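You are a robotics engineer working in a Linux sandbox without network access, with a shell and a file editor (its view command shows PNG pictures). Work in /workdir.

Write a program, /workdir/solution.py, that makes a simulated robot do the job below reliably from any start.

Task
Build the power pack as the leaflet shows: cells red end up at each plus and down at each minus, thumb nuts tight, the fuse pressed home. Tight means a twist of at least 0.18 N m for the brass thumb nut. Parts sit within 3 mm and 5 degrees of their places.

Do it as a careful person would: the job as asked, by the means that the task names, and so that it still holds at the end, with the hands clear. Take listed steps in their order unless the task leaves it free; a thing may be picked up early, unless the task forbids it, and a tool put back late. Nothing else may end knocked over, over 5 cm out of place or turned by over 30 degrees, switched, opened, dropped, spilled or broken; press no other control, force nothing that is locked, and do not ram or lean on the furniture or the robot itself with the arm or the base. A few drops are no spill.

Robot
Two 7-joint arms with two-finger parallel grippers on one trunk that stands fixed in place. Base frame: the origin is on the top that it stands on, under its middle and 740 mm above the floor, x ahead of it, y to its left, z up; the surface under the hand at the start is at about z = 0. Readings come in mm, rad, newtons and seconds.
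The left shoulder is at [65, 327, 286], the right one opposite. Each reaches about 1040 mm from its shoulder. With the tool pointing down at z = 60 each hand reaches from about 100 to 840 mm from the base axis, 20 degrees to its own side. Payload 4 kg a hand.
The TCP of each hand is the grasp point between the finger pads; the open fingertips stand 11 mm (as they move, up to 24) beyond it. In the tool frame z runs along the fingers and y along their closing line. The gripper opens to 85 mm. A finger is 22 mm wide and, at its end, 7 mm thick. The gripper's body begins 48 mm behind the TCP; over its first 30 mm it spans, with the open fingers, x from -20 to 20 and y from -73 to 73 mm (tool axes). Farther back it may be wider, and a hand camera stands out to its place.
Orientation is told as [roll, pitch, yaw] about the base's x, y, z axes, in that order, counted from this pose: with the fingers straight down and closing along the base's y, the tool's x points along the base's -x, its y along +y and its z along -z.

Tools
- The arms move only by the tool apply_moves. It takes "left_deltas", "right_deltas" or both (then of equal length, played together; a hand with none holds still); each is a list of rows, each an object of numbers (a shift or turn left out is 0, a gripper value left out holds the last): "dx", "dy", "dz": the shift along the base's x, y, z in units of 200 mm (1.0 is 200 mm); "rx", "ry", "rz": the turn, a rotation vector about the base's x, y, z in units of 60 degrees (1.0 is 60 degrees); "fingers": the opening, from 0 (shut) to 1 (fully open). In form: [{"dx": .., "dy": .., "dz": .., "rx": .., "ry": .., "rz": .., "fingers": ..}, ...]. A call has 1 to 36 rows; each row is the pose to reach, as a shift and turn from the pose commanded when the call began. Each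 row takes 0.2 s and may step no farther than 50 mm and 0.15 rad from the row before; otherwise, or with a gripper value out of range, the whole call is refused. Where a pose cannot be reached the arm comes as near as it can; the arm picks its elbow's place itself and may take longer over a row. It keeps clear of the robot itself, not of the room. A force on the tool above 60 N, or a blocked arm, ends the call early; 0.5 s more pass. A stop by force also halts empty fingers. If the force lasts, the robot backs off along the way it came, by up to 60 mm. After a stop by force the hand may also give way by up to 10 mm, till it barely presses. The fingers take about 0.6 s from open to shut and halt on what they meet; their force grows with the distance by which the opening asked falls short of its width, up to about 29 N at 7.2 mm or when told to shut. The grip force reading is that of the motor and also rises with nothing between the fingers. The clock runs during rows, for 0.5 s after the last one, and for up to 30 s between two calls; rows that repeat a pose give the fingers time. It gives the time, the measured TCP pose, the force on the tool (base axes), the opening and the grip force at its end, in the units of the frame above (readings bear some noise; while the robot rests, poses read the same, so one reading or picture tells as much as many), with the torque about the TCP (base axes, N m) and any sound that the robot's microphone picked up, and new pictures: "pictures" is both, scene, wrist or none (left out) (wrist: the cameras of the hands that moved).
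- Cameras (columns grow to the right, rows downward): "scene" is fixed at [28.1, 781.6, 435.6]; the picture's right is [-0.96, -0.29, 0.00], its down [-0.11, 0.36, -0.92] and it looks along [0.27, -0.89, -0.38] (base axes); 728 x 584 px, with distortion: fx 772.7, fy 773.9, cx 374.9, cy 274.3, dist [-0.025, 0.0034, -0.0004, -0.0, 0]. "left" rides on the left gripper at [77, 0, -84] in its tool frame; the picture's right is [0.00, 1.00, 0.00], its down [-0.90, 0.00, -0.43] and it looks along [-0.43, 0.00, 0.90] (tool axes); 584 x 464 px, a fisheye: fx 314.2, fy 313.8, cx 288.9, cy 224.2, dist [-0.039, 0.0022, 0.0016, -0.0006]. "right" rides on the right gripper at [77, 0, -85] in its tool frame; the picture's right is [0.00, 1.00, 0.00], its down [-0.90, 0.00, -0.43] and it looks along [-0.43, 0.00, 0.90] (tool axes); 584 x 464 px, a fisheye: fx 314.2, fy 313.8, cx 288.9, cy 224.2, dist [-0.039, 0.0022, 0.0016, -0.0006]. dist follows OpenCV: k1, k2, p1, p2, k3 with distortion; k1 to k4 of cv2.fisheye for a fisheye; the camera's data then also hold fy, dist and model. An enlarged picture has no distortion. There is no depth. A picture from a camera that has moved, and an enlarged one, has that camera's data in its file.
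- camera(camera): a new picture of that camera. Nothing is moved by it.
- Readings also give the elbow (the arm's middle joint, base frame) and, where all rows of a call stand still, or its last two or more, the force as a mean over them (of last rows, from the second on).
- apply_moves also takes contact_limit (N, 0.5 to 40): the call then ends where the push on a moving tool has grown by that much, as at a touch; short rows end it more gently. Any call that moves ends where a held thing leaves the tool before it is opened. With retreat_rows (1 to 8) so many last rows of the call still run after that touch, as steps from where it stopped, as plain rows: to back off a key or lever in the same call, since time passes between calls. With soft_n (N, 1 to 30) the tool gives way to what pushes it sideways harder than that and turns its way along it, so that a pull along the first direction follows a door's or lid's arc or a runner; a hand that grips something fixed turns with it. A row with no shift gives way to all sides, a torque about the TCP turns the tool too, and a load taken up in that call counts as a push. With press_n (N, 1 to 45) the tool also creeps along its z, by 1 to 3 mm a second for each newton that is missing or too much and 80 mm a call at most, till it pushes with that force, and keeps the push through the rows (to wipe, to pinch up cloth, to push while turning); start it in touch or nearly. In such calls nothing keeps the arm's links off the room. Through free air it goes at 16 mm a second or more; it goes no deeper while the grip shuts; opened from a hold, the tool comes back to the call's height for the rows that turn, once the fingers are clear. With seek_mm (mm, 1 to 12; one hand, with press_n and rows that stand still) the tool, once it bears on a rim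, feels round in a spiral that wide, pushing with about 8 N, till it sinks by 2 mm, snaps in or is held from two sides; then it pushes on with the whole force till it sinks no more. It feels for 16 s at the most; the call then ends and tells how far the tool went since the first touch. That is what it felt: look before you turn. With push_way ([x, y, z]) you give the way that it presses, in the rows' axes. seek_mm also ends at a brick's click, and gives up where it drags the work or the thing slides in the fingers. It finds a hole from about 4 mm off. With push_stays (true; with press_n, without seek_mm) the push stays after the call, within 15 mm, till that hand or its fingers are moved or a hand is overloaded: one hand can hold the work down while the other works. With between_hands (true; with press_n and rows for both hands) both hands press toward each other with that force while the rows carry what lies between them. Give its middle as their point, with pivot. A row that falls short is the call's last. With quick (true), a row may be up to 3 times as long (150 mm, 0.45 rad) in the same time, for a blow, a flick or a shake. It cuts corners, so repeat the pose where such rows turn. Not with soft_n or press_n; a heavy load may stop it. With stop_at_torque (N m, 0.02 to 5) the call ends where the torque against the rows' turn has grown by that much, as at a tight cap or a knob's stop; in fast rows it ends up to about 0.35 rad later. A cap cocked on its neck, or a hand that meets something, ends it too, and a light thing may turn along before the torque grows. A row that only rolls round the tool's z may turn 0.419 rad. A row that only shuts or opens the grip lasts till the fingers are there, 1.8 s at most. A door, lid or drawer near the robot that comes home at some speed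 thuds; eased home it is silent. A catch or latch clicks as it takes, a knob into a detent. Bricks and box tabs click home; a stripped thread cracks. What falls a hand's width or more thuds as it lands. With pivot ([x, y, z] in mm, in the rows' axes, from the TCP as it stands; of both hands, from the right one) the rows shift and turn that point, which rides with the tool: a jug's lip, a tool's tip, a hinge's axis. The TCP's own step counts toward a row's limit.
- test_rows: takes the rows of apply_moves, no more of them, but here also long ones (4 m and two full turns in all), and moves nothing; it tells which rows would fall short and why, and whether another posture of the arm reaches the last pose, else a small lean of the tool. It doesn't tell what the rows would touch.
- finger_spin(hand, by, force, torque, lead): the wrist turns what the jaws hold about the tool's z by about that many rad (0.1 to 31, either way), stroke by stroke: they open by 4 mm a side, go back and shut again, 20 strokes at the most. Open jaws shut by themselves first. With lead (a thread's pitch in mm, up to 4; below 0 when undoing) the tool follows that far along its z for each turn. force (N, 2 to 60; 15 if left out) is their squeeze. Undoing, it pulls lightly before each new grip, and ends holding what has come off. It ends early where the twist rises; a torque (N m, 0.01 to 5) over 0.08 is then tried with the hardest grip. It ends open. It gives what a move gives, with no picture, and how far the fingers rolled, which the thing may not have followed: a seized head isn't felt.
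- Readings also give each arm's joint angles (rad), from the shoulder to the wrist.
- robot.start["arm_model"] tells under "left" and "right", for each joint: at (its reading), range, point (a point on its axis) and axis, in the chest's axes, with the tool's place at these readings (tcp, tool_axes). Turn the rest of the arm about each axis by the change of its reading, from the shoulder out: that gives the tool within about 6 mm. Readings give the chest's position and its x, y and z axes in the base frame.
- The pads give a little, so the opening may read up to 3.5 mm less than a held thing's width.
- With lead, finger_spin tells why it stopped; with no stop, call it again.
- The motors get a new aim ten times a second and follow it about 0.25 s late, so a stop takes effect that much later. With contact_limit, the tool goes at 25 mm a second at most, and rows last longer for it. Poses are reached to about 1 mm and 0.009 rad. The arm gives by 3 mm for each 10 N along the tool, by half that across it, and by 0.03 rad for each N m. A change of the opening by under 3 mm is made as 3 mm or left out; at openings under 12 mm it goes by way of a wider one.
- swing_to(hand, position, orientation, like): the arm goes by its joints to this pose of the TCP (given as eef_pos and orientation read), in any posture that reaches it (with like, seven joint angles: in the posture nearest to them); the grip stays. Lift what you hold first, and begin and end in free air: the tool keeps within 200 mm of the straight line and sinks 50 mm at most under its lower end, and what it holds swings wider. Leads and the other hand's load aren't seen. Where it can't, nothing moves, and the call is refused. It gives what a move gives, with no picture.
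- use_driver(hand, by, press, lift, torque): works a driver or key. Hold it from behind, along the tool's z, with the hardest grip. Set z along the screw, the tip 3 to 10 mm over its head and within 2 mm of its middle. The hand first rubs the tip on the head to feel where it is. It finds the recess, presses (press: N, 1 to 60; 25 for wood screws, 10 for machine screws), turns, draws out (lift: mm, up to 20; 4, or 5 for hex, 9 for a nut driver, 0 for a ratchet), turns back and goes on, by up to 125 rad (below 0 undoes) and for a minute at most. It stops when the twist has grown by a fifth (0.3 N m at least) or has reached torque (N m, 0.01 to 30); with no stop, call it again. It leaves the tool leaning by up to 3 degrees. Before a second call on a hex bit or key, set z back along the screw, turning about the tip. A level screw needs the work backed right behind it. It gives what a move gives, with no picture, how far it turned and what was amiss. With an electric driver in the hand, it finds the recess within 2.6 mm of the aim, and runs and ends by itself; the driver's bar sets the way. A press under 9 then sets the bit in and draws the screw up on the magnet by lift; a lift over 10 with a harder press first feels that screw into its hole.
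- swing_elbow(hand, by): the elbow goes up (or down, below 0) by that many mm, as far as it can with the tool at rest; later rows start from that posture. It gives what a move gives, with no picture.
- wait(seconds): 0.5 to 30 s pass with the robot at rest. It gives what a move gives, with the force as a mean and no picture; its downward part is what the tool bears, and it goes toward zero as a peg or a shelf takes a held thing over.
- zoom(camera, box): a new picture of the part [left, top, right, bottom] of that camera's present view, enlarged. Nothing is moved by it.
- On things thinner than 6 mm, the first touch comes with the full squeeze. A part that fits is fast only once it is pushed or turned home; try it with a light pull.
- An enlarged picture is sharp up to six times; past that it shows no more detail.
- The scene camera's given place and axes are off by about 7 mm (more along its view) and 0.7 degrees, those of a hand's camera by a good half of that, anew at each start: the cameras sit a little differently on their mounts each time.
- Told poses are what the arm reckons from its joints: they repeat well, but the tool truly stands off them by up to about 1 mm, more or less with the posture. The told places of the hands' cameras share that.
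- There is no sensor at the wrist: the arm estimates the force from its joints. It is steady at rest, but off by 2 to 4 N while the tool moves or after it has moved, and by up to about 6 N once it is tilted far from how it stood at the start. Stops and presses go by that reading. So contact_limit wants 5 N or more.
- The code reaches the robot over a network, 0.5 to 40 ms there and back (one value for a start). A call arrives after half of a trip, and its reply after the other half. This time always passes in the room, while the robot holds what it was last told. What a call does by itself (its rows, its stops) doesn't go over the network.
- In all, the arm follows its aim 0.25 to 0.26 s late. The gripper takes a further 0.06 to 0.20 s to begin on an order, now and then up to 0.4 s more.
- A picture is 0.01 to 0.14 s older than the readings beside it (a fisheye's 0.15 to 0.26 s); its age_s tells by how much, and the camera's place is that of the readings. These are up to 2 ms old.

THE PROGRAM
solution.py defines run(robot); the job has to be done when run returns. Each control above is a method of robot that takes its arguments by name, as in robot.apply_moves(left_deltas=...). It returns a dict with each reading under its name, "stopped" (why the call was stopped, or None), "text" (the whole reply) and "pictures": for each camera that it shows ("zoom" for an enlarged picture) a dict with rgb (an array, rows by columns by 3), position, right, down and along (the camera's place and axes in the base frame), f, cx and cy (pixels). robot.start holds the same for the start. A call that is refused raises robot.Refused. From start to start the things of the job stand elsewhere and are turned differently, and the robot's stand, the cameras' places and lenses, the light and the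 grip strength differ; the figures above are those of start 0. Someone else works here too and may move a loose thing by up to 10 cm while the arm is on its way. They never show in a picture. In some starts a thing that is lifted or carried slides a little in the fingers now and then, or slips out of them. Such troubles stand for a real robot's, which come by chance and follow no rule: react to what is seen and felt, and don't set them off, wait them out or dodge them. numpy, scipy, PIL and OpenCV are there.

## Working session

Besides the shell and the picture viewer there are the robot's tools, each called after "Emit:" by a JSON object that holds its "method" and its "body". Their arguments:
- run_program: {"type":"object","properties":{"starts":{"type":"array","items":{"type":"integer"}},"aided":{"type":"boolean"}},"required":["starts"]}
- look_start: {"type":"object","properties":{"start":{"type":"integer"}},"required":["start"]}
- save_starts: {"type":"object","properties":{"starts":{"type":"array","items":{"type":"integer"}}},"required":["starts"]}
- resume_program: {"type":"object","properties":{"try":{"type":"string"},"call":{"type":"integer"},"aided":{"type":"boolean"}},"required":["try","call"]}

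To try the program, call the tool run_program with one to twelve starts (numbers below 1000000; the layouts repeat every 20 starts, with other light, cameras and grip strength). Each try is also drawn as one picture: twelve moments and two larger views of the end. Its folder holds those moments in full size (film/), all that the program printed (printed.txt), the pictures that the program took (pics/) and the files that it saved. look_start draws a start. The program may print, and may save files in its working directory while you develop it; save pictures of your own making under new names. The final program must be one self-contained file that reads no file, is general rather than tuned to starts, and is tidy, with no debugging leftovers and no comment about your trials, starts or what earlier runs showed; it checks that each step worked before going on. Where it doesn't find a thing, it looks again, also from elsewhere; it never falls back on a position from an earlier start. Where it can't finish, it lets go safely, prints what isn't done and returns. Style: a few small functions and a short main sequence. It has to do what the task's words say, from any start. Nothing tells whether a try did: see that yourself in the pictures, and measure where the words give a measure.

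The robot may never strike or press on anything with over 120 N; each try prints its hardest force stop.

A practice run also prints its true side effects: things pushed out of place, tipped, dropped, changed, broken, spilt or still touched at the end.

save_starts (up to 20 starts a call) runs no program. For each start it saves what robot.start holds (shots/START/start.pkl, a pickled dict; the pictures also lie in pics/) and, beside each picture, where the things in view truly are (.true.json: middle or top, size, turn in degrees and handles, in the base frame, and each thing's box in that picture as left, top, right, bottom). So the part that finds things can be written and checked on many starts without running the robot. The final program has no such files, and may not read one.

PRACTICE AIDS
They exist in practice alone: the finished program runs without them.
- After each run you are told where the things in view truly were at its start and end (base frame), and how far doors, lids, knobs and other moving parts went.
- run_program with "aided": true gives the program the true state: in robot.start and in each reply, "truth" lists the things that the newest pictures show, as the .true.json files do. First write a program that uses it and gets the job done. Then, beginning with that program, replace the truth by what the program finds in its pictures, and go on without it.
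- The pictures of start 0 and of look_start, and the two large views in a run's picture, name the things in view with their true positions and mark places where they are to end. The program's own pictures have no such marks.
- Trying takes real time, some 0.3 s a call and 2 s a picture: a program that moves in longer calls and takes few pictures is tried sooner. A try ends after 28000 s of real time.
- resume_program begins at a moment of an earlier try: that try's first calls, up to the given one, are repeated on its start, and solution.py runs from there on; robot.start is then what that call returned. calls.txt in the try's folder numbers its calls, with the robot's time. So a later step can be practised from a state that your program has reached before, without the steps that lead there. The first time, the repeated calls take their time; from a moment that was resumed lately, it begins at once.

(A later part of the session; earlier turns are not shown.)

```bash
cd /workdir && ls && wc -l src/* && cat dev/build.sh && cat src/a_shapes.py src/b_vision.py
```

```text
__pycache__
dev
pics
runs
shots
solution.py
src
src_028
src_old
start0
  209 src/a_shapes.py
  170 src/b_vision.py
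   76 src/c_find.py
  221 src/d_arm.py
   99 src/e_plan.py
  191 src/f_bench.py
  286 src/g_job.py
 1252 total
#!/bin/bash
# build.sh [extra files]: concatenates the sources (and the development files given) into solution.py
cd /workdir; cat src/[a-z]_*.py > solution.py
for f in "$@"; do cat dev/$f >> solution.py; done
python3 -m py_compile solution.py && wc -l solution.py; date
"""Builds the power pack: cells, spacers, contact plate, thumb nuts, fuse.

Each part is found with the hand cameras, measured by fitting its outline to an
enlarged picture, measured again in the fingers and then set on its seat.
Lengths are in mm, angles in rad, and a pose is a 4 x 4 matrix.
"""
from collections import namedtuple
from contextlib import suppress
from itertools import product

import cv2
import numpy as np
from numpy.linalg import inv, norm
from scipy import ndimage
from scipy.spatial.transform import Rotation


    """A step went wrong; it can be tried anew after another look."""


# ---------------------------------------------------------------- geometry

X, Y, UP = np.eye(3)


def unit(v):
    return np.asarray(v, float) / np.maximum(norm(v, axis=-1, keepdims=True), 1e-9)


def frame(at=(0, 0, 0), turn=(0, 0, 0)):
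    pose = np.eye(4)
    pose[:3, :3], pose[:3, 3] = cv2.Rodrigues(np.asarray(turn, float))[0], at
    return pose


def axes(at, y, z):
    pose = frame(at)
    pose[:3, :3] = np.transpose([np.cross(y, z), y, z])
    return pose


def spin(angle):
    return frame(turn=UP * angle)


def spins(count, span=2 * np.pi):
    return [spin(span * i / count) for i in range(count)]


def apply(pose, points):
    return np.asarray(points) @ pose[:3, :3].T + pose[:3, 3]


def shifted(pose, by):
    return frame(by) @ pose


def turn_between(a, b):
    return Rotation.from_matrix(b[:3, :3] @ a[:3, :3].T).as_rotvec()


def apart(a, b):
    return norm(a[:3, 3] - b[:3, 3])


def angle_between(u, v):
    return np.arctan2(norm(np.cross(u, v)), u @ v)


def ring(size, z, x=0, y=0, corners=24):
    a = np.arange(corners) * 2 * np.pi / corners
    return np.c_[x + size / 2 * np.cos(a), y + size / 2 * np.sin(a), np.full(corners, z)]


def rod(size, low, high, x=0, y=0, corners=24):
    return np.vstack([ring(size, z, x, y, corners) for z in (low, high)])


def block(length, width, low, high, x=0, y=0):
    return np.array(list(product((x - length / 2, x + length / 2), (y - width / 2, y + width / 2), (low, high))))


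def bounds(points):
    return points.min(0), points.max(0)


# ---------------------------------------------------------------- the parts

LIGHT, RED, MAGENTA, YELLOW, WARM = unit([[1, 1, 1], [2, -1, -1], [1, -2, 1], [1, 1, -2], [1, 0, -1]])
DARK, GREEN, STEEL, ANY = -LIGHT, -MAGENTA, unit(LIGHT - 1.5 * MAGENTA), np.zeros(3)

# A convex patch whose outline shows in a picture: its corners, the colour in which it differs
# from what is around it, and the way that it must face the camera (longer: from more sides).
Patch = namedtuple("Patch", "corners colour facing", defaults=[None])
ABOVE = UP * 4
COLUMNS, ROWS, STUDS = (-37.5, -12.5, 12.5, 37.5), (-18, 18), (-68, 68)
BOARD_TOP, BLOCK_TOP, PLATE_TOP, STUD_TOP, LEAFLET_WIDTH = 8, 27, 76.8, 89.4, 420
STANDING, FLIPPED = np.eye(4), frame(turn=X * np.pi)


class Kind:
    """A sort of part: its looks, its body (also as balls), the attitudes in which it can rest and its symmetry.

    The fingers take it by `hold`, and where it stands they go `depth` below the top of that. A holder may hide
    `sunk` of its foot, and its own `solids` hide what lies behind them.
    """

    def __init__(self, name, patches, body, balls=(), rests=(), symmetry=1, hold=None, depth=0, sunk=-9, solids=()):
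        self.name, self.patches, self.body, self.depth, self.sunk = name, patches, body, depth, sunk
        self.balls, self.width, self.turns = np.array(balls, float), np.ptp(body[:, 1]), spins(symmetry)
        self.hold, self.solids = body if hold is None else hold, [bounds(solid) for solid in solids]
        self.rests = [shifted(rest, -UP * apply(rest, body)[:, 2].min()) for rest in rests]


def lying(count, span=2 * np.pi):
    return [turn @ frame(turn=Y * np.pi / 2) for turn in spins(count, span)]


def stick(radius, low, high, x=0):
    return [(x, 0, z, radius) for z in np.linspace(low + radius, high - radius, int((high - low) / radius))]


def slab(length, width, z, radius, step):
    xs, ys = (np.linspace(radius - s / 2, s / 2 - radius, int(s / step) + 1) for s in (length, width))
    return [(x, y, z, radius) for x in xs for y in ys]


CELL_BODY = np.vstack([rod(18.3, -31.5, 31.5), rod(16.3, -32.5, 32.5)])
CELL = Kind("cell", [
    Patch(CELL_BODY, MAGENTA), Patch(np.vstack([rod(18.15, 24.5, 31.5), ring(16.2, 32.5)]), WARM),
    Patch(ring(7.6, 32.7), STEEL, ABOVE), Patch(ring(13.35, -32.7), STEEL, -ABOVE),
], CELL_BODY, stick(9, -32.5, 32.5), [STANDING, FLIPPED] + lying(24), symmetry=24, depth=18, sunk=17)

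TUBE = Kind("spacer tube", [
    Patch(rod(14, -34.3, 34.3), ANY), Patch(ring(6, 33), DARK, UP * 1.5), Patch(ring(6, -33), DARK, -UP * 1.5),
], rod(14, -34.3, 34.3), stick(7, -34.3, 34.3), [STANDING] + lying(12, np.pi), symmetry=24, depth=18)

FUSE_HOLDER, TERMINALS = block(34, 11.5, 0, 10), [block(14, 14, 0, 12, x) for x in (-39, 39)]
PLATE = Kind("contact plate", [
    Patch(block(160, 56, -4, 0), GREEN),
    Patch(TERMINALS[0], RED), Patch(TERMINALS[1], MAGENTA), Patch(FUSE_HOLDER, MAGENTA),
    *[Patch(ring(7, 0, x), MAGENTA, UP * 1.5) for x in STUDS],
    *[Patch(block(42.2, 12, 0.1, 0.1, x, y), MAGENTA, ABOVE) for x in (-25, 25) for y in (-19, 19)],
], np.vstack([block(160, 56, -4, 0), *TERMINALS]), slab(160, 56, -2, 3, 9) + slab(92, 14, 5, 7, 12), spins(72),
    hold=FUSE_HOLDER, depth=8.5, solids=[FUSE_HOLDER, *TERMINALS])

NUT_DISC = np.vstack([rod(26, -5.6, 4.8, corners=14), rod(25.4, -6, 5.2, corners=14)])
NUT = Kind("thumb nut", [
    Patch(NUT_DISC, YELLOW),
    Patch(ring(25.4, 5.2, corners=14), ANY, ABOVE), Patch(ring(7, 5.2, corners=14), DARK, ABOVE),
], np.vstack([NUT_DISC, ring(12, -9.7)]), [(*p, 6) for p in ring(15, 0, corners=8)], [STANDING],
    symmetry=14, hold=NUT_DISC, depth=8)

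FUSE_BODY, FUSE_BLADES = block(8.5, 29, -10.3, 10.3), [block(1, 8, -19.6, -10.4, 0, y) for y in (-8, 8)]
FUSE = Kind("fuse", [
    Patch(FUSE_BODY, YELLOW), *[Patch(blade, ANY) for blade in FUSE_BLADES],
], np.vstack([FUSE_BODY, *FUSE_BLADES]), [(0, y, z, 4.5) for y in (-10, -3, 3, 10) for z in (-15, -7, 0, 6)],
    spins(12, np.pi) + lying(24), symmetry=2, depth=14, sunk=10, solids=[FUSE_BODY])

CHASSIS = Kind("chassis", [
    Patch(block(104, 64, 4, BLOCK_TOP), DARK), Patch(block(169.2, 89, 4, 4), ANY),
    *[Patch(block(20.1, 12, BLOCK_TOP, BLOCK_TOP, x), c, ABOVE) for x, c in zip(COLUMNS, (RED, LIGHT) * 2)],
    *[Patch(ring(10, 7.8, x, y, 12), LIGHT, UP * 1.03) for x in COLUMNS for y in ROWS],
    *[Patch(ring(2.9, STUD_TOP, x, 0, 12), LIGHT, UP * 1.3) for x in STUDS],
], block(170, 90, 0, 4), slab(170, 90, 0, 4, 9) + slab(104, 64, 18, 9, 12)
    + stick(3, 0, STUD_TOP, -68) + stick(3, 0, STUD_TOP, 68), spins(72))

STUD_TIPS = Kind("studs", [
    *[Patch(np.vstack([rod(5, PLATE_TOP + 1, STUD_TOP - 1.2, x, 0, 12), ring(2.9, STUD_TOP, x, 0, 12)]), MAGENTA)
      for x in STUDS],
], block(141, 5, PLATE_TOP, STUD_TOP))


class Part(namedtuple("Part", "kind pose")):
    """A thing at a pose."""

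    @property
    def at(self):
        return self.pose[:3, 3]

    @property
    def body(self):
        return apply(self.pose, self.kind.body)

    @property
    def balls(self):
        return np.c_[apply(self.pose, self.kind.balls[:, :3]), self.kind.balls[:, 3]]

    @property
    def low(self):
        return self.body[:, 2].min()

    @property
    def top(self):
        return self.body[:, 2].max()

    @property
    def span(self):
        """Its width between the fingers, if its pose is told in the tool's frame."""
        return np.ptp(apply(self.pose, self.kind.hold)[:, 1])

    @property
    def upright(self):
        return abs(self.pose[2, 2]) > 0.85

    @property
    def floor(self):
        return self.low + self.kind.sunk if self.upright else -9


# ---------------------------------------------------------------- measuring in pictures

class View:
    """A picture with its camera; `mount` is how the camera sits off its told pose."""

    def __init__(self, picture, mount):
        self.data, self.rgb = picture, picture["rgb"].astype(np.float32)
        self.told = axes(picture["position"], unit(picture["down"]), unit(picture["along"]))
        self.pose = self.told @ mount
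        self.at = self.pose[:3, 3]
        self.free = np.full(self.rgb.shape[:2], 1e6, np.float32)

    def local(self, points):
        return (points - self.at) @ self.pose[:3, :3]

    def project(self, points):
        return to_pixels(self.data, self.local(points))

    def sample(self, pixels, image):
        pixels = np.asarray(pixels, np.float32)
        return cv2.remap(image, pixels[..., 0], pixels[..., 1], cv2.INTER_LINEAR, borderMode=cv2.BORDER_REPLICATE)

    def behind(self, bodies, nearer=0):
        """Notes convex bodies that hide what lies behind them."""
        layer = np.full_like(self.free, 1e6)
        for near, body in sorted(((norm(b - self.at, axis=1).min(), b) for b in bodies), key=lambda e: -e[0]):
            if self.local(body)[:, 2].min() > 10:
                cv2.fillConvexPoly(layer, cv2.convexHull(self.project(body).astype(np.int32)), near - nearer)
        self.free = np.minimum(self.free, cv2.erode(layer, np.ones((7, 7))))
        return self

    def shows(self, points, pixels):
        last = np.array(self.free.shape[::-1]) - 1
        index = np.clip(pixels, 0, last).astype(int)
        inside = np.all((pixels > 4) & (pixels < last - 4), axis=-1)
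        return inside & (norm(points - self.at, axis=-1) < self.free[index[..., 1], index[..., 0]])


def to_pixels(lens, points):
    flat, ahead = points[..., :2], points[..., 2:]
    if lens.get("model") == "fisheye":
        a = np.arctan2(norm(flat, axis=-1, keepdims=True), ahead)
        flat = unit(flat) * a * np.polyval([*lens["dist"][::-1], 1], a * a)
    else:
        flat = flat / np.maximum(ahead, 1)
    return flat * [lens["f"], lens.get("fy", lens["f"])] + [lens["cx"], lens["cy"]]


def outline(view, kind, pose, spacing=1.7):
    """Points on the outlines of a part (in its own frame), their outward normals in the picture, and colours."""
    eye, found = apply(inv(pose), view.at), []
    for corners, colour, facing in kind.patches:
        if facing is None or unit(eye - corners.mean(0)) @ facing > 1:
            pixels = view.project(apply(pose, corners))
            start = cv2.convexHull(pixels.astype(np.float32), returnPoints=False).ravel()
            end = np.roll(start, -1)
            counts = np.maximum(norm(corners[start] - corners[end], axis=1) // spacing, 1).astype(int)
            share = np.concatenate([(np.arange(n) + 0.5) / n for n in counts])[:, None]
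            start, end = np.repeat(start, counts), np.repeat(end, counts)
            normals = unit(pixels[end] - pixels[start])[:, ::-1] * [1, -1]
            found.append((corners[start] * (1 - share) + corners[end] * share, normals, np.tile(colour, (len(end), 1))))
    points, normals, colours = (np.vstack(column) for column in zip(*found))
    rays, clear = points + unit(eye - points) * np.arange(1, 40, 2)[:, None, None], np.full(len(points), True)
    for low, high in kind.solids:
        clear &= ~np.all((rays > low + 0.5) & (rays < high - 0.5), axis=2).any(axis=0)
    return points[clear], normals[clear], colours[clear]


def contrast(step, colours):
    """How much of a step in colour goes the expected way; where none is expected, any step counts."""
    return np.where(colours.any(axis=-1), np.sum(step * colours, axis=-1), norm(step, axis=-1) / 2)


def nearest_edges(view, pixels, normals, colours, reach):
    """Finds along each normal, within about `reach` pixels, the edge of that colour, and its strength."""
    steps, rows = np.arange(-int(reach) - 5, int(reach) + 6), np.arange(len(pixels))
    lines, across = pixels[:, None] + normals[:, None] * steps[:, None], (normals[:, ::-1] * [1, -1])[:, None]
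    profile = sum(view.sample(lines + across * side, view.rgb) for side in (-1.5, 0, 1.5)) / 3
    fall = contrast(-ndimage.gaussian_filter1d(np.log(profile + 20), 1, axis=1, order=1), colours[:, None])
    best = np.argmax((fall * np.exp(-0.5 * (steps / reach) ** 2))[:, 3:-3], axis=1) + 3
    strength = fall[rows, best]
    change = norm(ndimage.gaussian_filter1d(profile ** 2.2, 1, axis=1, order=1), axis=2)
    best += np.argmax([change[rows, best + k] for k in range(-2, 3)], axis=0) - 2
    before, peak, after = (change[rows, best + k] for k in (-1, 0, 1))
    offset = steps[best] + np.clip((before - after) / np.minimum(before - 2 * peak + after, -1e-6) / 2, -1, 1)
    return pixels + normals * offset[:, None], strength


class Match:
    """The edges in a view that lie nearest to a part's outline."""

    def __init__(self, view, kind, pose, reach, floor):
        self.view, self.size = view, norm(pose[:3, 3] - view.at) / view.data["f"]
        points, normals, colours = outline(view, kind, pose)
        world = apply(pose, points)
        pixels = view.project(world)
        edges, strength = nearest_edges(view, pixels, normals, colours, max(2, reach / self.size))
        seen = view.shows(world, pixels) & (world[:, 2] > floor)
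        self.points, self.edges, self.normals = (a[seen & (strength > 0.02)] for a in (points, edges, normals))
        self.seen = seen.sum()

    def misfit(self, pose, camera):
        pixels = to_pixels(self.view.data, apply(inv(camera) @ pose, self.points))
        return np.sum((pixels - self.edges) * self.normals, axis=1) * self.size

    def score(self, pose):
        return np.sum(abs(self.misfit(pose, self.view.pose)) < max(0.35, self.size)) / max(self.seen, 30)


def settle(misfit, start, spread, scale):
    """One robust least-squares step for parameters that are expected within `spread` of zero."""
    error, step = misfit(start), np.zeros(len(start))
    slopes = np.transpose([(misfit(start + nudge) - error) / 1e-4 for nudge in np.eye(len(start)) * 1e-4])
    for _ in range(8):
        weighted = slopes.T / (1 + ((error + slopes @ step) / scale) ** 2) ** 2 / max(scale * 2, 0.4) ** 2
        step = -np.linalg.solve(weighted @ slopes + np.diag(spread ** -2.0), weighted @ error + start / spread ** 2)
    return start + step


Find = namedtuple("Find", "part score match", defaults=[None])


def fit(view, part, spread, reach=4, floor=-10, basis=np.eye(4)):
    """Moves a part's outline onto the edges in a view.

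    `spread` is how far it may be off, as shifts along and turns about the axes of `basis`.
    The score is the share of its visible outline that lies on an edge in the end.
    """
    def pose_of(c):
        return frame(part.at + basis[:3, :3] @ c[:3], basis[:3, :3] @ c[3:]) @ shifted(part.pose, -part.at)

    change = np.zeros(6)
    for span in [r for r in (10, 8, 6, 4, 4, 3, 2, 2, 1.4, 1, 1, 0.7) if r <= reach]:
        match = Match(view, part.kind, pose_of(change), span, floor)
        change = settle(lambda c: match.misfit(pose_of(c), view.pose), change, np.array(spread, float),
                        max(span, 2 * match.size) / 4)
    return Find(Part(part.kind, pose_of(change)), match.score(pose_of(change)), match)


def search(view, guesses, enough, *arguments, **options):
    """Fits from one guess after another, until a fit is good enough; gives the best."""
    best = None
    for guess in guesses:
        found = fit(view, guess, *arguments, **options)
        best = found if best is None or found.score > best.score else best
        if best.score > enough:
            break
    return best


def around(part, distance, plane=STANDING):
    shifts = ring(2 * distance, 0, corners=6) @ plane[:3, :3].T
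    return [part] + [Part(part.kind, shifted(part.pose, by)) for by in shifts]


def solve_mount(fits):
    """From fits of the chassis in several views: how the camera sits off its told pose, and how far they disagree."""
    def misfit(c):
        chassis, mount, slacks = level @ frame([c[6], c[7], 0], UP * c[8]), frame(c[:3], c[3:6]), c[9:].reshape(-1, 3)
        return np.concatenate([f.match.misfit(shifted(chassis, slack), f.match.view.told @ mount)
                               for f, slack in zip(fits, slacks)])

    first, change = fits[0].part.pose, np.zeros(9 + 3 * len(fits))
    level = frame([*first[:2, 3], 0], UP * np.arctan2(first[1, 0], first[0, 0]))
    spread = np.array([4, 4, 7, 0.01, 0.01, 0.01, 30, 30, 0.3] + [0.4] * 3 * len(fits))
    for scale in (10, 3, 1, 0.5):
        change = settle(misfit, change, spread, scale)
    return frame(change[:3], change[3:6]), abs(change[9:]).max()
```

```bash
cd /workdir && cat src/c_find.py src/d_arm.py
```

```text
# ---------------------------------------------------------------- finding things in pictures

def grid(xs, ys, z, step):
    return np.array(list(product(np.arange(*xs, step), np.arange(*ys, step), [z])), float)


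def blurred(view, sigma):
    box = (int(sigma * 1.22) * 2 + 1,) * 2
    return cv2.blur(cv2.blur(np.log(view.rgb + 20), box), box)


def read_off(image, pixels):
    index = np.clip(pixels + 0.5, 0, np.array(image.shape[1::-1]) - 1).astype(int)
    return image[index[..., 1], index[..., 0]]


def agreement(view, slopes, kind, rest, places):
    """How well the picture's edges run along the outline of a part that rests at each of some nearby places."""
    part = Part(kind, shifted(rest, places.mean(0)))
    points, normals, colours = outline(view, kind, part.pose, kind.width / 8)
    above = apply(part.pose, points)[:, 2] > part.floor
    world, normals, colours = apply(rest, points[above]) + places[:, None], normals[above], colours[above]
    pixels = view.project(world)
    (right, down), (u, v) = (read_off(slope, pixels) for slope in slopes), normals.T[..., None]
    fall, stray = contrast(-right * u - down * v, colours), contrast(right * v - down * u, colours)
    marks = (fall * abs(fall) - stray ** 2 / 2) / (fall ** 2 + stray ** 2 + 0.01)
    seen = view.shows(world, pixels)
    return np.sum(marks * seen, axis=1) / np.maximum(seen.sum(1), 0.8 * above.sum())


def scan(view, kind, places, rests):
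    """Tries a kind of part in each attitude at the places where its colour stands out; gives the best finds first."""
    scale, blur = view.data["f"] / norm(places - view.at, axis=1).min(), max(1.2, kind.width / 24)
    slopes = [slope * blur * scale * 2.5 for slope in np.gradient(blurred(view, blur * scale), axis=(1, 0))]
    blobs = contrast(blurred(view, kind.width * scale / 4) - blurred(view, kind.width * scale), kind.patches[0].colour)
    finds = []
    for rest in rests:
        middles = places + UP * apply(rest, kind.patches[0].corners)[:, 2].mean()
        pixels = view.project(middles)
        standing_out = read_off(blobs, pixels) * view.shows(middles, pixels)
        likely = places[standing_out > max(0.04, standing_out.max() / 4)]
        tiles = likely[:, :2] // 50 @ [1, 1000]
        for tile in np.unique(tiles):
            scores = agreement(view, slopes, kind, rest, likely[tiles == tile])
            finds.append(Find(Part(kind, shifted(rest, likely[tiles == tile][scores.argmax()])), scores.max()))
    return sorted(finds, key=lambda find: -find.score)


def gap(a, b):
    """The distance between two sets of balls."""
    return np.min(norm(a[:, None, :3] - b[:, :3], axis=2) - a[:, 3:] - b[:, 3])


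def brightness(views, points):
    """The brightness at points on the table in each view; not a number where it doesn't show."""
    pixels = [view.project(points) for view in views]
    return np.array([np.where(view.shows(points, p), read_off(blurred(view, 1), p) @ LIGHT, np.nan)
                     for view, p in zip(views, pixels)])


def find_leaflet(views):
    """The middle of the leaflet's foot: the longest stretch where the table ahead gives way to white."""
    points = grid((380, 700), (-400, 400), 0, 4).reshape(80, -1, 3)
    light = brightness(views, points)
    steps = np.nan_to_num(np.clip(np.fmax.reduce(light[:, 4:] - light[:, :-4]), 0, 0.4) - 0.15)
    along = ndimage.uniform_filter1d(steps, LEAFLET_WIDTH // 4, mode="constant")
    return points[2:-2].reshape(-1, 3)[along.argmax()]


def plain_spots(views):
    """Places where the pictures show nothing but a bare, even top."""
    places = grid((200, 441), (-300, 301), 4, 20)
    light = brightness(views, places[:, None] + grid((-42, 43), (-42, 43), 0, 6))
    return places[np.fmin.reduce(np.ptp(light, axis=2)) < 0.35]


# ---------------------------------------------------------------- the arms

UPPER_ARM, FOREARM, HAND = 421, 314, 309.5
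DOWN = frame(turn=Y * np.pi)
CARRY, PLAIN_POSTURE = 110, [0, 0.4, 0, 1.5, 0, 1.3, 0]
ROW = ("dx", "dy", "dz", "rx", "ry", "rz")


def fingertip(opening):
    """How far the fingertips stand beyond the TCP."""
    return np.sqrt(57.15 ** 2 - (opening / 2 - 6.2) ** 2) - 33.15


def hand_blocks(opening):
    """The hand as blocks in the tool frame: two fingers first, then their links, body, wrist and camera."""
    tip = fingertip(opening)
    fingers = [block(22, 7.5, tip - 38, tip, 0, side * (opening / 2 + 3.75)) for side in (-1, 1)]
    links = [block(28, 26, -48, tip - 22, 0, side * (opening / 2 + 13)) for side in (-1, 1)]
    return fingers + links + [block(40, 142, -100, -42), block(92, 92, -360, -85), block(76, 48, -122, -72, 72)]


class Arm:
    def __init__(self, robot, name, readings):
        self.robot, self.name, self.readings = robot, name, readings
        self.side = 1 if name == "left" else -1
        self.shoulder = np.array([60.0, 330 * self.side, 286])
        self.lens, self.mount = self.call("camera", camera=name)["pictures"][name], np.eye(4)
        self.camera = inv(self.pose) @ View(self.lens, self.mount).told
        self.aim, self.held, self.parked = self.pose, None, False

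    @property
    def pose(self):
        pose = frame(self.read("eef_pos"))
        pose[:3, :3] = Rotation.from_euler("xyz", self.read("orientation")).as_matrix()
        return pose @ DOWN

    def read(self, what):
        return np.array(self.readings[f"{self.name}_{what}"], float)

    def call(self, control, **arguments):
        try:
            reply = getattr(self.robot, control)(**arguments)
        except self.robot.Refused as refusal:
            raise Again(f"the robot refused: {refusal}")
        self.readings.update(reply)
        return reply

    def wrist_axes(self, wrist, way):
        """With the elbow straight up: the wrist's bend, its axis, and how far that is rolled from level."""
        out = wrist - self.shoulder
        level, reach = unit(np.cross(UP, out)), norm(out)
        dip = np.arccos(np.clip((FOREARM ** 2 + reach ** 2 - UPPER_ARM ** 2) / (2 * FOREARM * reach), -1, 1))
        forearm = apply(frame(turn=level * dip), unit(out))
        axis = unit(np.cross(forearm, way))
        return angle_between(forearm, way), axis, angle_between(axis, level)

    def posture(self, pose):
        """The shoulder-to-wrist distance and the wrist's roll, bend and twist at a pose."""
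        way = pose[:3, 2]
        wrist = pose[:3, 3] - HAND * way
        bend, axis, roll = self.wrist_axes(wrist, way)
        twist = np.arctan2(pose[:3, 0] @ axis, pose[:3, 0] @ np.cross(way, axis))
        return norm(wrist - self.shoulder), roll, bend, twist

    def strain(self, pose):
        """Zero for an easy pose, more near the joints' ends, infinite beyond them."""
        reach, roll, bend, twist = self.posture(pose)
        room = min((reach - 252) / 30, (722 - reach) / 30, (2.3 - roll) / 0.8,
                   (bend - 0.3) / 0.3, (1.95 - bend) / 0.2, (2.9 - abs(twist)) / 0.5)
        return np.inf if room < 0 else max(0, 1 - room) * 2

    def flight(self, start, goal):
        """Poses from start to goal that keep the wrist off the shoulder and twist it the way that it can go."""
        first, last = self.posture(start)[3], self.posture(goal)[3]
        here = norm(start[:2, 3] - self.pose[:2, 3]) < 1
        if here and abs(first + self.side * self.read("joint angles")[6]) > 4:
            first -= np.sign(first) * 2 * np.pi
        ends = np.array([apply(pose, -UP * HAND) - self.shoulder for pose in (start, goal)])
        nearest, narrowest, poses = min(280, *norm(ends, axis=1)), min(260, *norm(ends[:, :2], axis=1)), []
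        for t in np.linspace(0, 1, 160):
            way = unit(start[:3, 2] * (1 - t) + goal[:3, 2] * t)
            wrist = start[:3, 3] * (1 - t) + goal[:3, 3] * t - HAND * way
            out = wrist - self.shoulder
            radius = np.sqrt(max(narrowest ** 2, nearest ** 2 - out[2] ** 2))
            wrist[:2] += unit(out[:2]) * max(0, radius - norm(out[:2]))
            axis = self.wrist_axes(wrist, way)[1]
            poses.append(axes(wrist + HAND * way, -axis, way) @ spin(-(first * (1 - t) + last * t)))
        return poses

    def route(self, start, goal, height):
        """Up to the height, across, and down to the goal."""
        over_start, over_goal = (shifted(p, UP * max(0, height - p[2, 3])) for p in (start, goal))
        return thin_out(line(start, over_start) + self.flight(over_start, over_goal) + line(over_goal, goal), start)

    def rows(self, poses, **extra):
        changes = [np.r_[(p[:3, 3] - self.aim[:3, 3]) / 200, turn_between(self.aim, p) / (np.pi / 3)] for p in poses]
        return {f"{self.name}_deltas": [dict(zip(ROW, change.tolist()), **extra) for change in changes]}

    def play(self, poses, opening=None, **options):
        """One call's rows. They count from the pose last commanded, which is known better than it can be read."""
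        fingers = {} if opening is None else {"fingers": float(np.clip(opening / 85, 0, 1))}
        stopped = self.call("apply_moves", **self.rows(poses, **fingers), **options)["stopped"]
        self.aim = self.pose if stopped or not near(self.pose, poses[-1], 8) else poses[-1]
        return stopped

    def follow(self, poses, **options):
        """Goes through the poses; tells why it was stopped, if it was."""
        for i in range(0, len(poses), 36):
            stopped = self.play(poses[i:i + 36], **options)
            if stopped:
                return stopped
        return None

    def move(self, goal, step=40, **options):
        return self.follow(line(self.aim, goal, step, 0.13), **options)

    def reach(self, goal, step=40, **options):
        """A straight move through free air."""
        self.expect(goal, self.move(goal, step, **options))
        self.aim = between(self.aim, self.pose, 0.2 if near(self.pose, goal, 1.2) else 1)
        if not near(self.aim, goal, 1):
            self.expect(goal, self.move(goal))

    def expect(self, goal, stopped):
        if stopped or not near(self.pose, goal, 5):
            raise Again(f"the {self.name} hand did not get there: {stopped or 'out of reach'}")

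    def feel(self, goal, force):
        """Goes toward a goal until it meets something twice; gives the distance that is left along the way."""
        way = unit(goal[:3, 3] - self.aim[:3, 3])
        for _ in range(2):
            stopped = self.move(goal, 8, contact_limit=force)
            left = (goal[:3, 3] - self.pose[:3, 3]) @ way
            if not stopped or left < 3.5:
                break
        return left

    def height(self, pose):
        """The TCP height at which the hand and its load clear everything on the table."""
        points = np.vstack(hand_blocks(20) + ([self.held.body] if self.held else []))
        return CARRY - (points @ pose[2, :3]).min()

    def fly(self, goal):
        start = self.aim
        return self.follow(self.route(start, goal, max(self.height(start), self.height(goal))) + [goal])

    def travel(self, goal):
        """Goes over everything to a goal; where a joint comes to its end, once more from the plain posture."""
        stopped = self.fly(goal)
        if not stopped and not near(self.pose, goal, 5):
            self.unwind()
            stopped = self.fly(goal)
        self.expect(goal, stopped)

    def unwind(self):
        """Swings the arm, high above the table, into its plain posture."""
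        self.move(shifted(self.aim, UP * max(0, 300 - self.aim[2, 3])))
        goal = self.pointing_down(np.array([340, 200 * self.side, 330]), 0)
        angles = Rotation.from_matrix((goal @ DOWN)[:3, :3]).as_euler("xyz")
        self.call("swing_to", hand=self.name, position=goal[:3, 3].tolist(), orientation=angles.tolist(),
                  like=PLAIN_POSTURE)
        self.aim = self.pose

    def rise(self):
        """Straight up to where the hand and its load clear everything; the first part slowly."""
        heights = np.r_[8, 16, np.arange(30, self.height(self.aim) - self.aim[2, 3] + 15, 15)]
        self.follow([shifted(self.aim, UP * height) for height in heights])

    def pointing_down(self, at, twist):
        """The upright tool pose at a point with the camera away from the shoulder, then twisted."""
        return axes(at, unit(np.cross(at - self.shoulder, UP)), -UP) @ spin(twist * self.side)

    def can_follow(self, poses):
        poses = poses[::-1][::-(-len(poses) // 36)][::-1]
        return "short" not in self.call("test_rows", **self.rows(poses))["text"]

    def grip(self, opening):
        self.play([self.aim], opening)

    def holds(self):
        return -4 < self.read("grip_width") - self.held.span < 2.5

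    def view(self, control="camera", **box):
        """The view from this hand once it is at rest, in which the hand hides all that it covers or borders on."""
        self.call("wait", seconds=0.5)
        picture, = self.call(control, camera=self.name, **box)["pictures"].values()
        return View(picture, self.mount).behind(apply(self.pose, hand_blocks(self.read("grip_width") - 1)[:5]), 60)

    def zoom(self, points, margin=8):
        """An enlarged picture of the points and of `margin` mm round them."""
        local = apply(inv(self.pose @ self.camera @ self.mount), points)
        low, high = bounds(to_pixels(self.lens, local))
        half = max(44, (high - low).max() / 2 + margin * self.lens["f"] / norm(local, axis=1).mean())
        size = np.array(self.lens["rgb"].shape[1::-1]) - 1
        middle = np.clip((low + high) / 2, 20, size - 20)
        box = np.r_[np.maximum(middle - half, 0), np.minimum(middle + half, size)]
        return self.view("zoom", box=box.tolist())


def near(a, b, within):
    return apart(a, b) < within and norm(turn_between(a, b)) < within / 110


def between(a, b, share):
    return frame(a[:3, 3] * (1 - share) + b[:3, 3] * share, turn_between(a, b) * share) @ shifted(a, -a[:3, 3])


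def line(start, goal, step=2, turn_step=0.01):
    count = int(max(apart(start, goal) / step, norm(turn_between(start, goal)) / turn_step)) + 1
    return [between(start, goal, (i + 1) / count) for i in range(count)]


def thin_out(poses, start, step=42, turn=0.13):
    """Keeps as few of the closely spaced poses as give steps within the limits."""
    kept = [start]
    for before, pose in zip([start] + poses, poses):
        if apart(kept[-1], pose) > step or np.sum(kept[-1][:3, :3] * pose[:3, :3]) < 1 + 2 * np.cos(turn):
            kept.append(before)
    return kept[1:] + [poses[-1]]
```

```bash
cd /workdir && cat src/e_plan.py src/f_bench.py
```

```text
# ---------------------------------------------------------------- choosing a grasp

LEANS = np.radians([0, 10, -10, 20, -20, 30, -30, 42, -42, 50, -50])
PLAY = 12
ROBOT_BODY = np.array([(60, y, z, 52) for y in (-330, 330) for z in range(0, 340, 30)]
                      + [(x, 0, z, 42) for x in (0, 30) for z in (30, 70, 100)]
                      + [(0, 0, z, 25) for z in range(130, 500, 30)], float)
Room = namedtuple("Room", "balls leaflet")
Plan = namedtuple("Plan", "cost arm part grasp end")


def finger_pose(part, across, down, lean):
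    """The tool pose that has the pads' bite on the part's middle, or on the half that will be its upper one."""
    square, tool = axes(part.at, across, down), frame(turn=Y * lean)
    low, high = bounds(apply(inv(square) @ part.pose, part.kind.hold))
    tip = fingertip(high[1] - low[1])
    pad = apply(tool, np.mgrid[-11:12:2, 0:1, tip - 36:tip + 1:2].reshape(3, -1).T)
    deepest, middle = (low[2] + part.kind.depth, 0) if part.upright else (high[2] - 1.2, np.sin(lean) * low[0] * 0.4)
    sink = deepest - pad[:, 2].max()
    bite = pad[pad[:, 2] + sink > low[2]].mean(0)
    return square @ shifted(tool, (middle - bite[0], (low[1] + high[1]) / 2, sink))


def grasps(part):
    """Every way to take a part across its y axis, or by its ends if it lies: the part so turned, and the tool pose."""
    options = [Part(part.kind, part.pose @ turn) for turn in part.kind.turns[:(len(part.kind.turns) + 1) // 2]]
    levelest = min(abs(option.pose[2, 1]) for option in options)
    for turned in options:
        x, y, z = turned.pose[:3, :3].T
        down = min((z, -z) if part.upright else (x, -x), key=lambda v: v[2])
        if abs(y[2]) < levelest + 0.06:
            for across, lean in product((y, -y) if part.upright else (y, -y, z, -z), LEANS):
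                yield turned, finger_pose(turned, across, down, lean)


def lean_of(tool):
    return angle_between(tool[:3, 2], -UP)


def backed_off(tool, by):
    return tool @ frame((0, 0, -by))


def hover_over(grasp):
    return backed_off(grasp, max(45, (CARRY + 24 - grasp[2, 3]) * np.cos(lean_of(grasp))))


def clearance(tool, opening, room):
    """The least gap between the hand and the things round it, the table and the leaflet, which leans back."""
    blocks = np.array(hand_blocks(opening))
    low, high = blocks.min(1), blocks.max(1)
    centres = apply(inv(tool), room.balls[:, :3])[:, None]
    gaps = norm(np.maximum(np.maximum(low - centres, centres - high), 0), axis=2) - room.balls[:, 3:]
    ahead, aside, up = np.moveaxis(apply(tool, blocks) - room.leaflet, -1, 0)
    before_leaflet = np.maximum(0.7 * up - ahead - 12, np.maximum(abs(aside) - LEAFLET_WIDTH / 2 - 40, up - 290))
    return min(gaps.min(), up[2:].min() - 10, before_leaflet.min())


def awkwardness(arm, poses, opening, room):
    """The cost of having the hand at these poses: by its lean, its joints and its clearance. Infinite if it can't be."""
    if poses[0][2, 2] > -0.6 or abs(poses[0][2, 1]) > 0.5:
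        return np.inf
    total = (lean_of(poses[0]) / 0.35) ** 2 + sum(arm.strain(pose) for pose in poses) / 2
    for pose in poses:
        room_left = clearance(pose, opening, room) if total < np.inf else 0
        total += np.inf if room_left < 0 else max(0, 8 - room_left) ** 2 / 12
    return total


def placings(arm, held, goals, room):
    """The cost and the tool pose for each goal at which the hand can set down what it holds, the best first."""
    opening, release, options = held.span + PLAY, inv(held.pose), []
    for extra, goal in goals:
        tool = goal @ release
        options.append((extra + awkwardness(arm, [tool, shifted(tool, UP * 60)], opening, room), tool))
    return sorted((option for option in options if option[0] < np.inf), key=lambda option: option[0])


def detour(arm, tool):
    """The cost of getting to a pose from where the hand is."""
    return 0.7 * arm.parked + min(1, norm(turn_between(arm.aim, tool))) / 2


def make_plans(arms, part, goals, room):
    """The ways to take a part and bring it to one of the goals (a cost and a pose each), the best first."""
    plans, ends = [], {}
    for arm, (turned, grasp) in product(arms, list(grasps(part))):
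        held = Part(part.kind, inv(grasp) @ turned.pose)
        way = [grasp, backed_off(grasp, 25), hover_over(grasp), shifted(grasp, UP * (CARRY - part.low))]
        picking = awkwardness(arm, way, held.span + PLAY, room) + detour(arm, grasp) + 2 * abs(held.pose[1, 2])
        if picking < np.inf:
            key, twist = (arm.name, *np.round(held.pose[:3, :3] * 20).ravel()), arm.posture(grasp)[3]
            if key not in ends:
                ends[key] = [(cost, end, arm.posture(end)[3]) for cost, end in placings(arm, held, goals, room)]
            mine = [Plan(picking + cost + abs(twist - last) / 8, arm, turned, grasp, end) for cost, end, last in ends[key]]
            plans += sorted(mine, key=lambda plan: plan.cost)[:7:3]
    return sorted(plans, key=lambda plan: plan.cost)


# ---------------------------------------------------------------- knowing where things are

NEEDED = {PLATE: 1, CELL: 8, FUSE: 1, NUT: 2, TUBE: 2}
SUPPORTS = np.array([0, BOARD_TOP, 20])
RESTING = (6, 6, 0.01, 0.001, 0.001, 0.2)
LEVEL = (6, 6, 5, 0.002, 0.002, 0.2)
TILTED = (6, 6, 6, 0.15, 0.15, 0.2)
IN_HAND = (4, 1.5, 4, 0.01, 0.1, 0.01)


class Bench:
    """What is known of the things on the table, and the two arms that look at them."""

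    def __init__(self, robot):
        readings = dict(robot.start)
        self.arms = [Arm(robot, name, readings) for name in ("left", "right")]
        self.chassis, self.leaflet, self.spots = None, X * 450, []
        self.loose, self.fitted, self.misses, self.bumps = [], [], [], []
        self.surveys, self.attempt = 0, 0

    @property
    def busy_arm(self):
        return min(self.arms, key=lambda arm: (not arm.held, arm.parked))

    def pack(self):
        return [self.chassis] + [Part(kind, self.chassis.pose @ seat) for kind, seat in self.fitted]

    def others(self, part=None):
        return [p for p in self.loose + self.pack() if not (part and p.kind is part.kind and apart(p.pose, part.pose) < 10)]

    def forget(self, part):
        self.loose = [p for p in self.loose if apart(p.pose, part.pose) > 1]

    def room(self, part=None):
        return Room(np.vstack([ROBOT_BODY, *self.bumps] + [p.balls for p in self.others(part)]), self.leaflet)

    def park(self, arm):
        if not arm.parked:
            arm.travel(frame((165, 600 * arm.side, 330), UP * -1.9 * arm.side) @ DOWN)
            arm.parked = True

    def call_on(self, arm):
        for other in self.arms:
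            if other is not arm:
                self.park(other)
        arm.parked = False
        if abs(arm.read("joint angles")[0]) > 2:
            arm.unwind()

    def overlook(self, arm, x, y, twist):
        self.call_on(arm)
        arm.travel(arm.pointing_down(np.array([x, y, 270]), twist))
        return arm.view()

    def look(self, arm, part, points=None, margin=8):
        """An enlarged view of a part, with all that is known to stand before it."""
        hiders = [p.body for p in self.others(part) if p.kind not in (CHASSIS, PLATE)] if self.chassis else []
        hiders += [apply(arm.pose, arm.held.body)] if arm.held else []
        return arm.zoom(part.body if points is None else apply(part.pose, points), margin).behind(hiders)

    def is_over_pack(self, points, margin=0):
        return np.all(abs(apply(inv(self.chassis.pose), points)[..., :2]) < np.add((85, 45), margin), axis=-1)

    def table(self, view, kind, height):
        """The places near a view's camera where a kind of part may be."""
        places = grid((70, 620), (-560, 480), height, max(2.5, kind.width / 14))
        ahead, aside, _ = (places - self.leaflet).T
        in_front = (ahead < 0) | (abs(aside) > LEAFLET_WIDTH / 2)
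        return places[in_front & (norm((places - view.at)[:, :2], axis=1) < 330)]

    def layers(self, view, kind):
        """Places on the table and, once something has gone amiss, on the pack at each of its levels."""
        places = self.table(view, kind, 20 if kind is PLATE and self.surveys == 1 else BOARD_TOP)
        on_pack = self.is_over_pack(places)
        yield places[~on_pack]
        for level in (BOARD_TOP, BLOCK_TOP, PLATE_TOP) if self.surveys > 1 and on_pack.any() else ():
            yield places[on_pack] + UP * (level - BOARD_TOP)

    def landmark(self):
        """The part by which the pack is seen best, and its seat."""
        return next(((kind, seat) for kind, seat in self.fitted if kind is PLATE), (CHASSIS, STANDING))

    def measure_pack(self, arm, guess=None):
        kind, seat = self.landmark()
        part = guess or Part(kind, self.chassis.pose @ seat)
        view = self.look(arm, part, None if kind is PLATE else block(140, 64, 4, 50))
        found = search(view, around(part, 9), 0.75, (8, 8, 6, 0.01, 0.01, 0.15), 8)
        if found.score < 0.5:
            raise Again("the pack is not where it was")
        self.chassis = Part(CHASSIS, found.part.pose @ inv(seat))
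        return found

    def guesses_of_pack(self, view):
        kind, seat = self.landmark()
        rests = kind.rests
        if self.chassis:
            yield None
        if self.fitted:
            rests = [rest for rest in rests if rest[:3, 0] @ self.chassis.pose[:3, 0] > -0.1]
        for find in scan(view, kind, self.table(view, kind, Part(kind, seat).low), rests)[:4]:
            yield find.part

    def find_pack(self, arm):
        """Looks for the pack from above, from one place after another."""
        for x, y, twist in ((290, 0, 0.6), (230, -40, -0.8), (360, 60, -1.2), (300, -120, 1.4), (300, 120, 1.4)):
            for guess in self.guesses_of_pack(self.overlook(arm, x, y, twist)):
                with suppress(Again):
                    return self.measure_pack(arm, guess)
        raise Again("the chassis is not to be seen")

    def calibrate(self, arm):
        """Finds how the hand's camera sits, from views of the chassis all round."""
        self.find_pack(arm)
        fits, (x, y, _) = [], self.chassis.at
        for twist, offset, height in ((2, 55, 190), (0.7, -55, 150), (-0.7, 55, 150), (-2, -55, 190)):
            with suppress(Again):
                arm.travel(arm.pointing_down(np.array([max(x, 215), y, height]), twist) @ frame((-15, offset, 0)))
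                fits.append(self.measure_pack(arm))
                arm.mount, misfit = solve_mount(fits)
        if len(fits) < 3 or misfit > 2:
            raise Again("the views of the chassis do not agree")

    def survey(self):
        """Looks the whole table over, from other angles each time, and lists the parts that are still to be fitted."""
        turn, shift = 0.5 * np.sin(2.4 * self.surveys), 50 * np.sin(1.7 * self.surveys)
        self.surveys += 1
        views = [self.overlook(arm, 300 + shift, y * arm.side, twist + turn)
                 for arm in sorted(self.arms, key=lambda arm: arm.parked)
                 for y, twist in ((20, -0.6), (250, -1.2), (250, 1.5))]
        self.leaflet, self.spots, self.loose = find_leaflet(views), plain_spots(views), []
        for kind, needed in NEEDED.items():
            missing = needed - sum(fitted is kind for fitted, _ in self.fitted)
            finds = [find for view in (views if missing else ()) for places in self.layers(view, kind)
                     for find in scan(view, kind, places, kind.rests)]
            for find in sorted(finds, key=self.doubt):
                if missing and find.score > 0.25 and self.is_vacant(find.part):
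                    self.loose.append(find.part)
                    missing -= 1

    def doubt(self, find):
        unlikely = int(find.part.upright == (find.part.kind is FUSE)) + int(self.is_over_pack(find.part.at))
        return 0.15 * unlikely + 0.2 * sum(apart(find.part.pose, miss) < 20 for miss in self.misses) - find.score

    def is_vacant(self, part):
        return all(gap(part.balls, other.balls) > -4 for other in self.others() if other.kind is not CHASSIS)

    def measure(self, arm, part):
        """Looks at a loose part from close by and corrects what is known of it."""
        view = self.look(arm, part, margin=22)
        self.forget(part)
        finds = scan(view, part.kind, grid((-16, 17), (-16, 17), 0, 2) + [*part.at[:2], part.low], part.kind.rests)
        best_of_each = {find.part.upright: find.part for find in finds[::-1]}
        found = max((refine(view, guess) for guess in best_of_each.values()), key=lambda f: f.score, default=None)
        if not found or found.score < 0.55:
            self.misses.append(part.pose)
            raise Again(f"the {part.kind.name} is not where it was")
        self.loose.insert(0, found.part)
        return found.part

    def measure_held(self, arm):
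        """Looks how the part sits in the fingers; first close to how it sat, then farther off."""
        tool, kind = arm.pose, arm.held.kind
        part = Part(kind, tool @ arm.held.pose)
        view = arm.zoom(part.body, 10)
        view = view if kind is PLATE else View(view.data, arm.mount)
        found = fit(view, part, IN_HAND, 1.4, basis=tool)
        if found.score < 0.65:
            guesses = around(part, 6, tool @ frame(turn=X * np.pi / 2))
            guesses += [Part(kind, tool @ frame(turn=Y * turn) @ arm.held.pose) for turn in (0.15, -0.15, 0.3, -0.3)]
            slid = search(view, guesses, 0.75, IN_HAND, 4, basis=tool)
            found = slid if slid.score > found.score + 0.1 else found
        if found.score < 0.45 or not arm.holds():
            raise Again(f"the {kind.name} is not in the fingers as it was")
        arm.held = Part(kind, inv(tool) @ found.part.pose)

    def is_seated(self, arm, kind, seat):
        part = Part(kind, self.chassis.pose @ seat)
        view = self.look(arm, part)
        found = fit(view, part, (3, 3, 0.01, 0.03, 0.03, 0.2), 3, max(BLOCK_TOP, part.floor))
        return found.score > 0.45 and apart(found.part.pose, part.pose) < 2.6


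def refine(view, guess):
    """A part's exact pose. It is taken to rest level on the table or a board unless it clearly doesn't."""
    level = search(view, around(guess, 3), 0.8, LEVEL, 4, guess.floor)
    drop, ray = min(SUPPORTS - level.part.low, key=abs), level.part.at - view.at
    resting = fit(view, Part(guess.kind, shifted(level.part.pose, ray / ray[2] * drop)), RESTING, 2, guess.floor)
    tilted = search(view, [level.part, guess], 0.8, TILTED, 6, guess.floor)
    return max((resting.score + 0.2 * (abs(drop) < 3), 2, resting), (level.score + 0.1, 1, level), (tilted.score, 0, tilted))[2]
```

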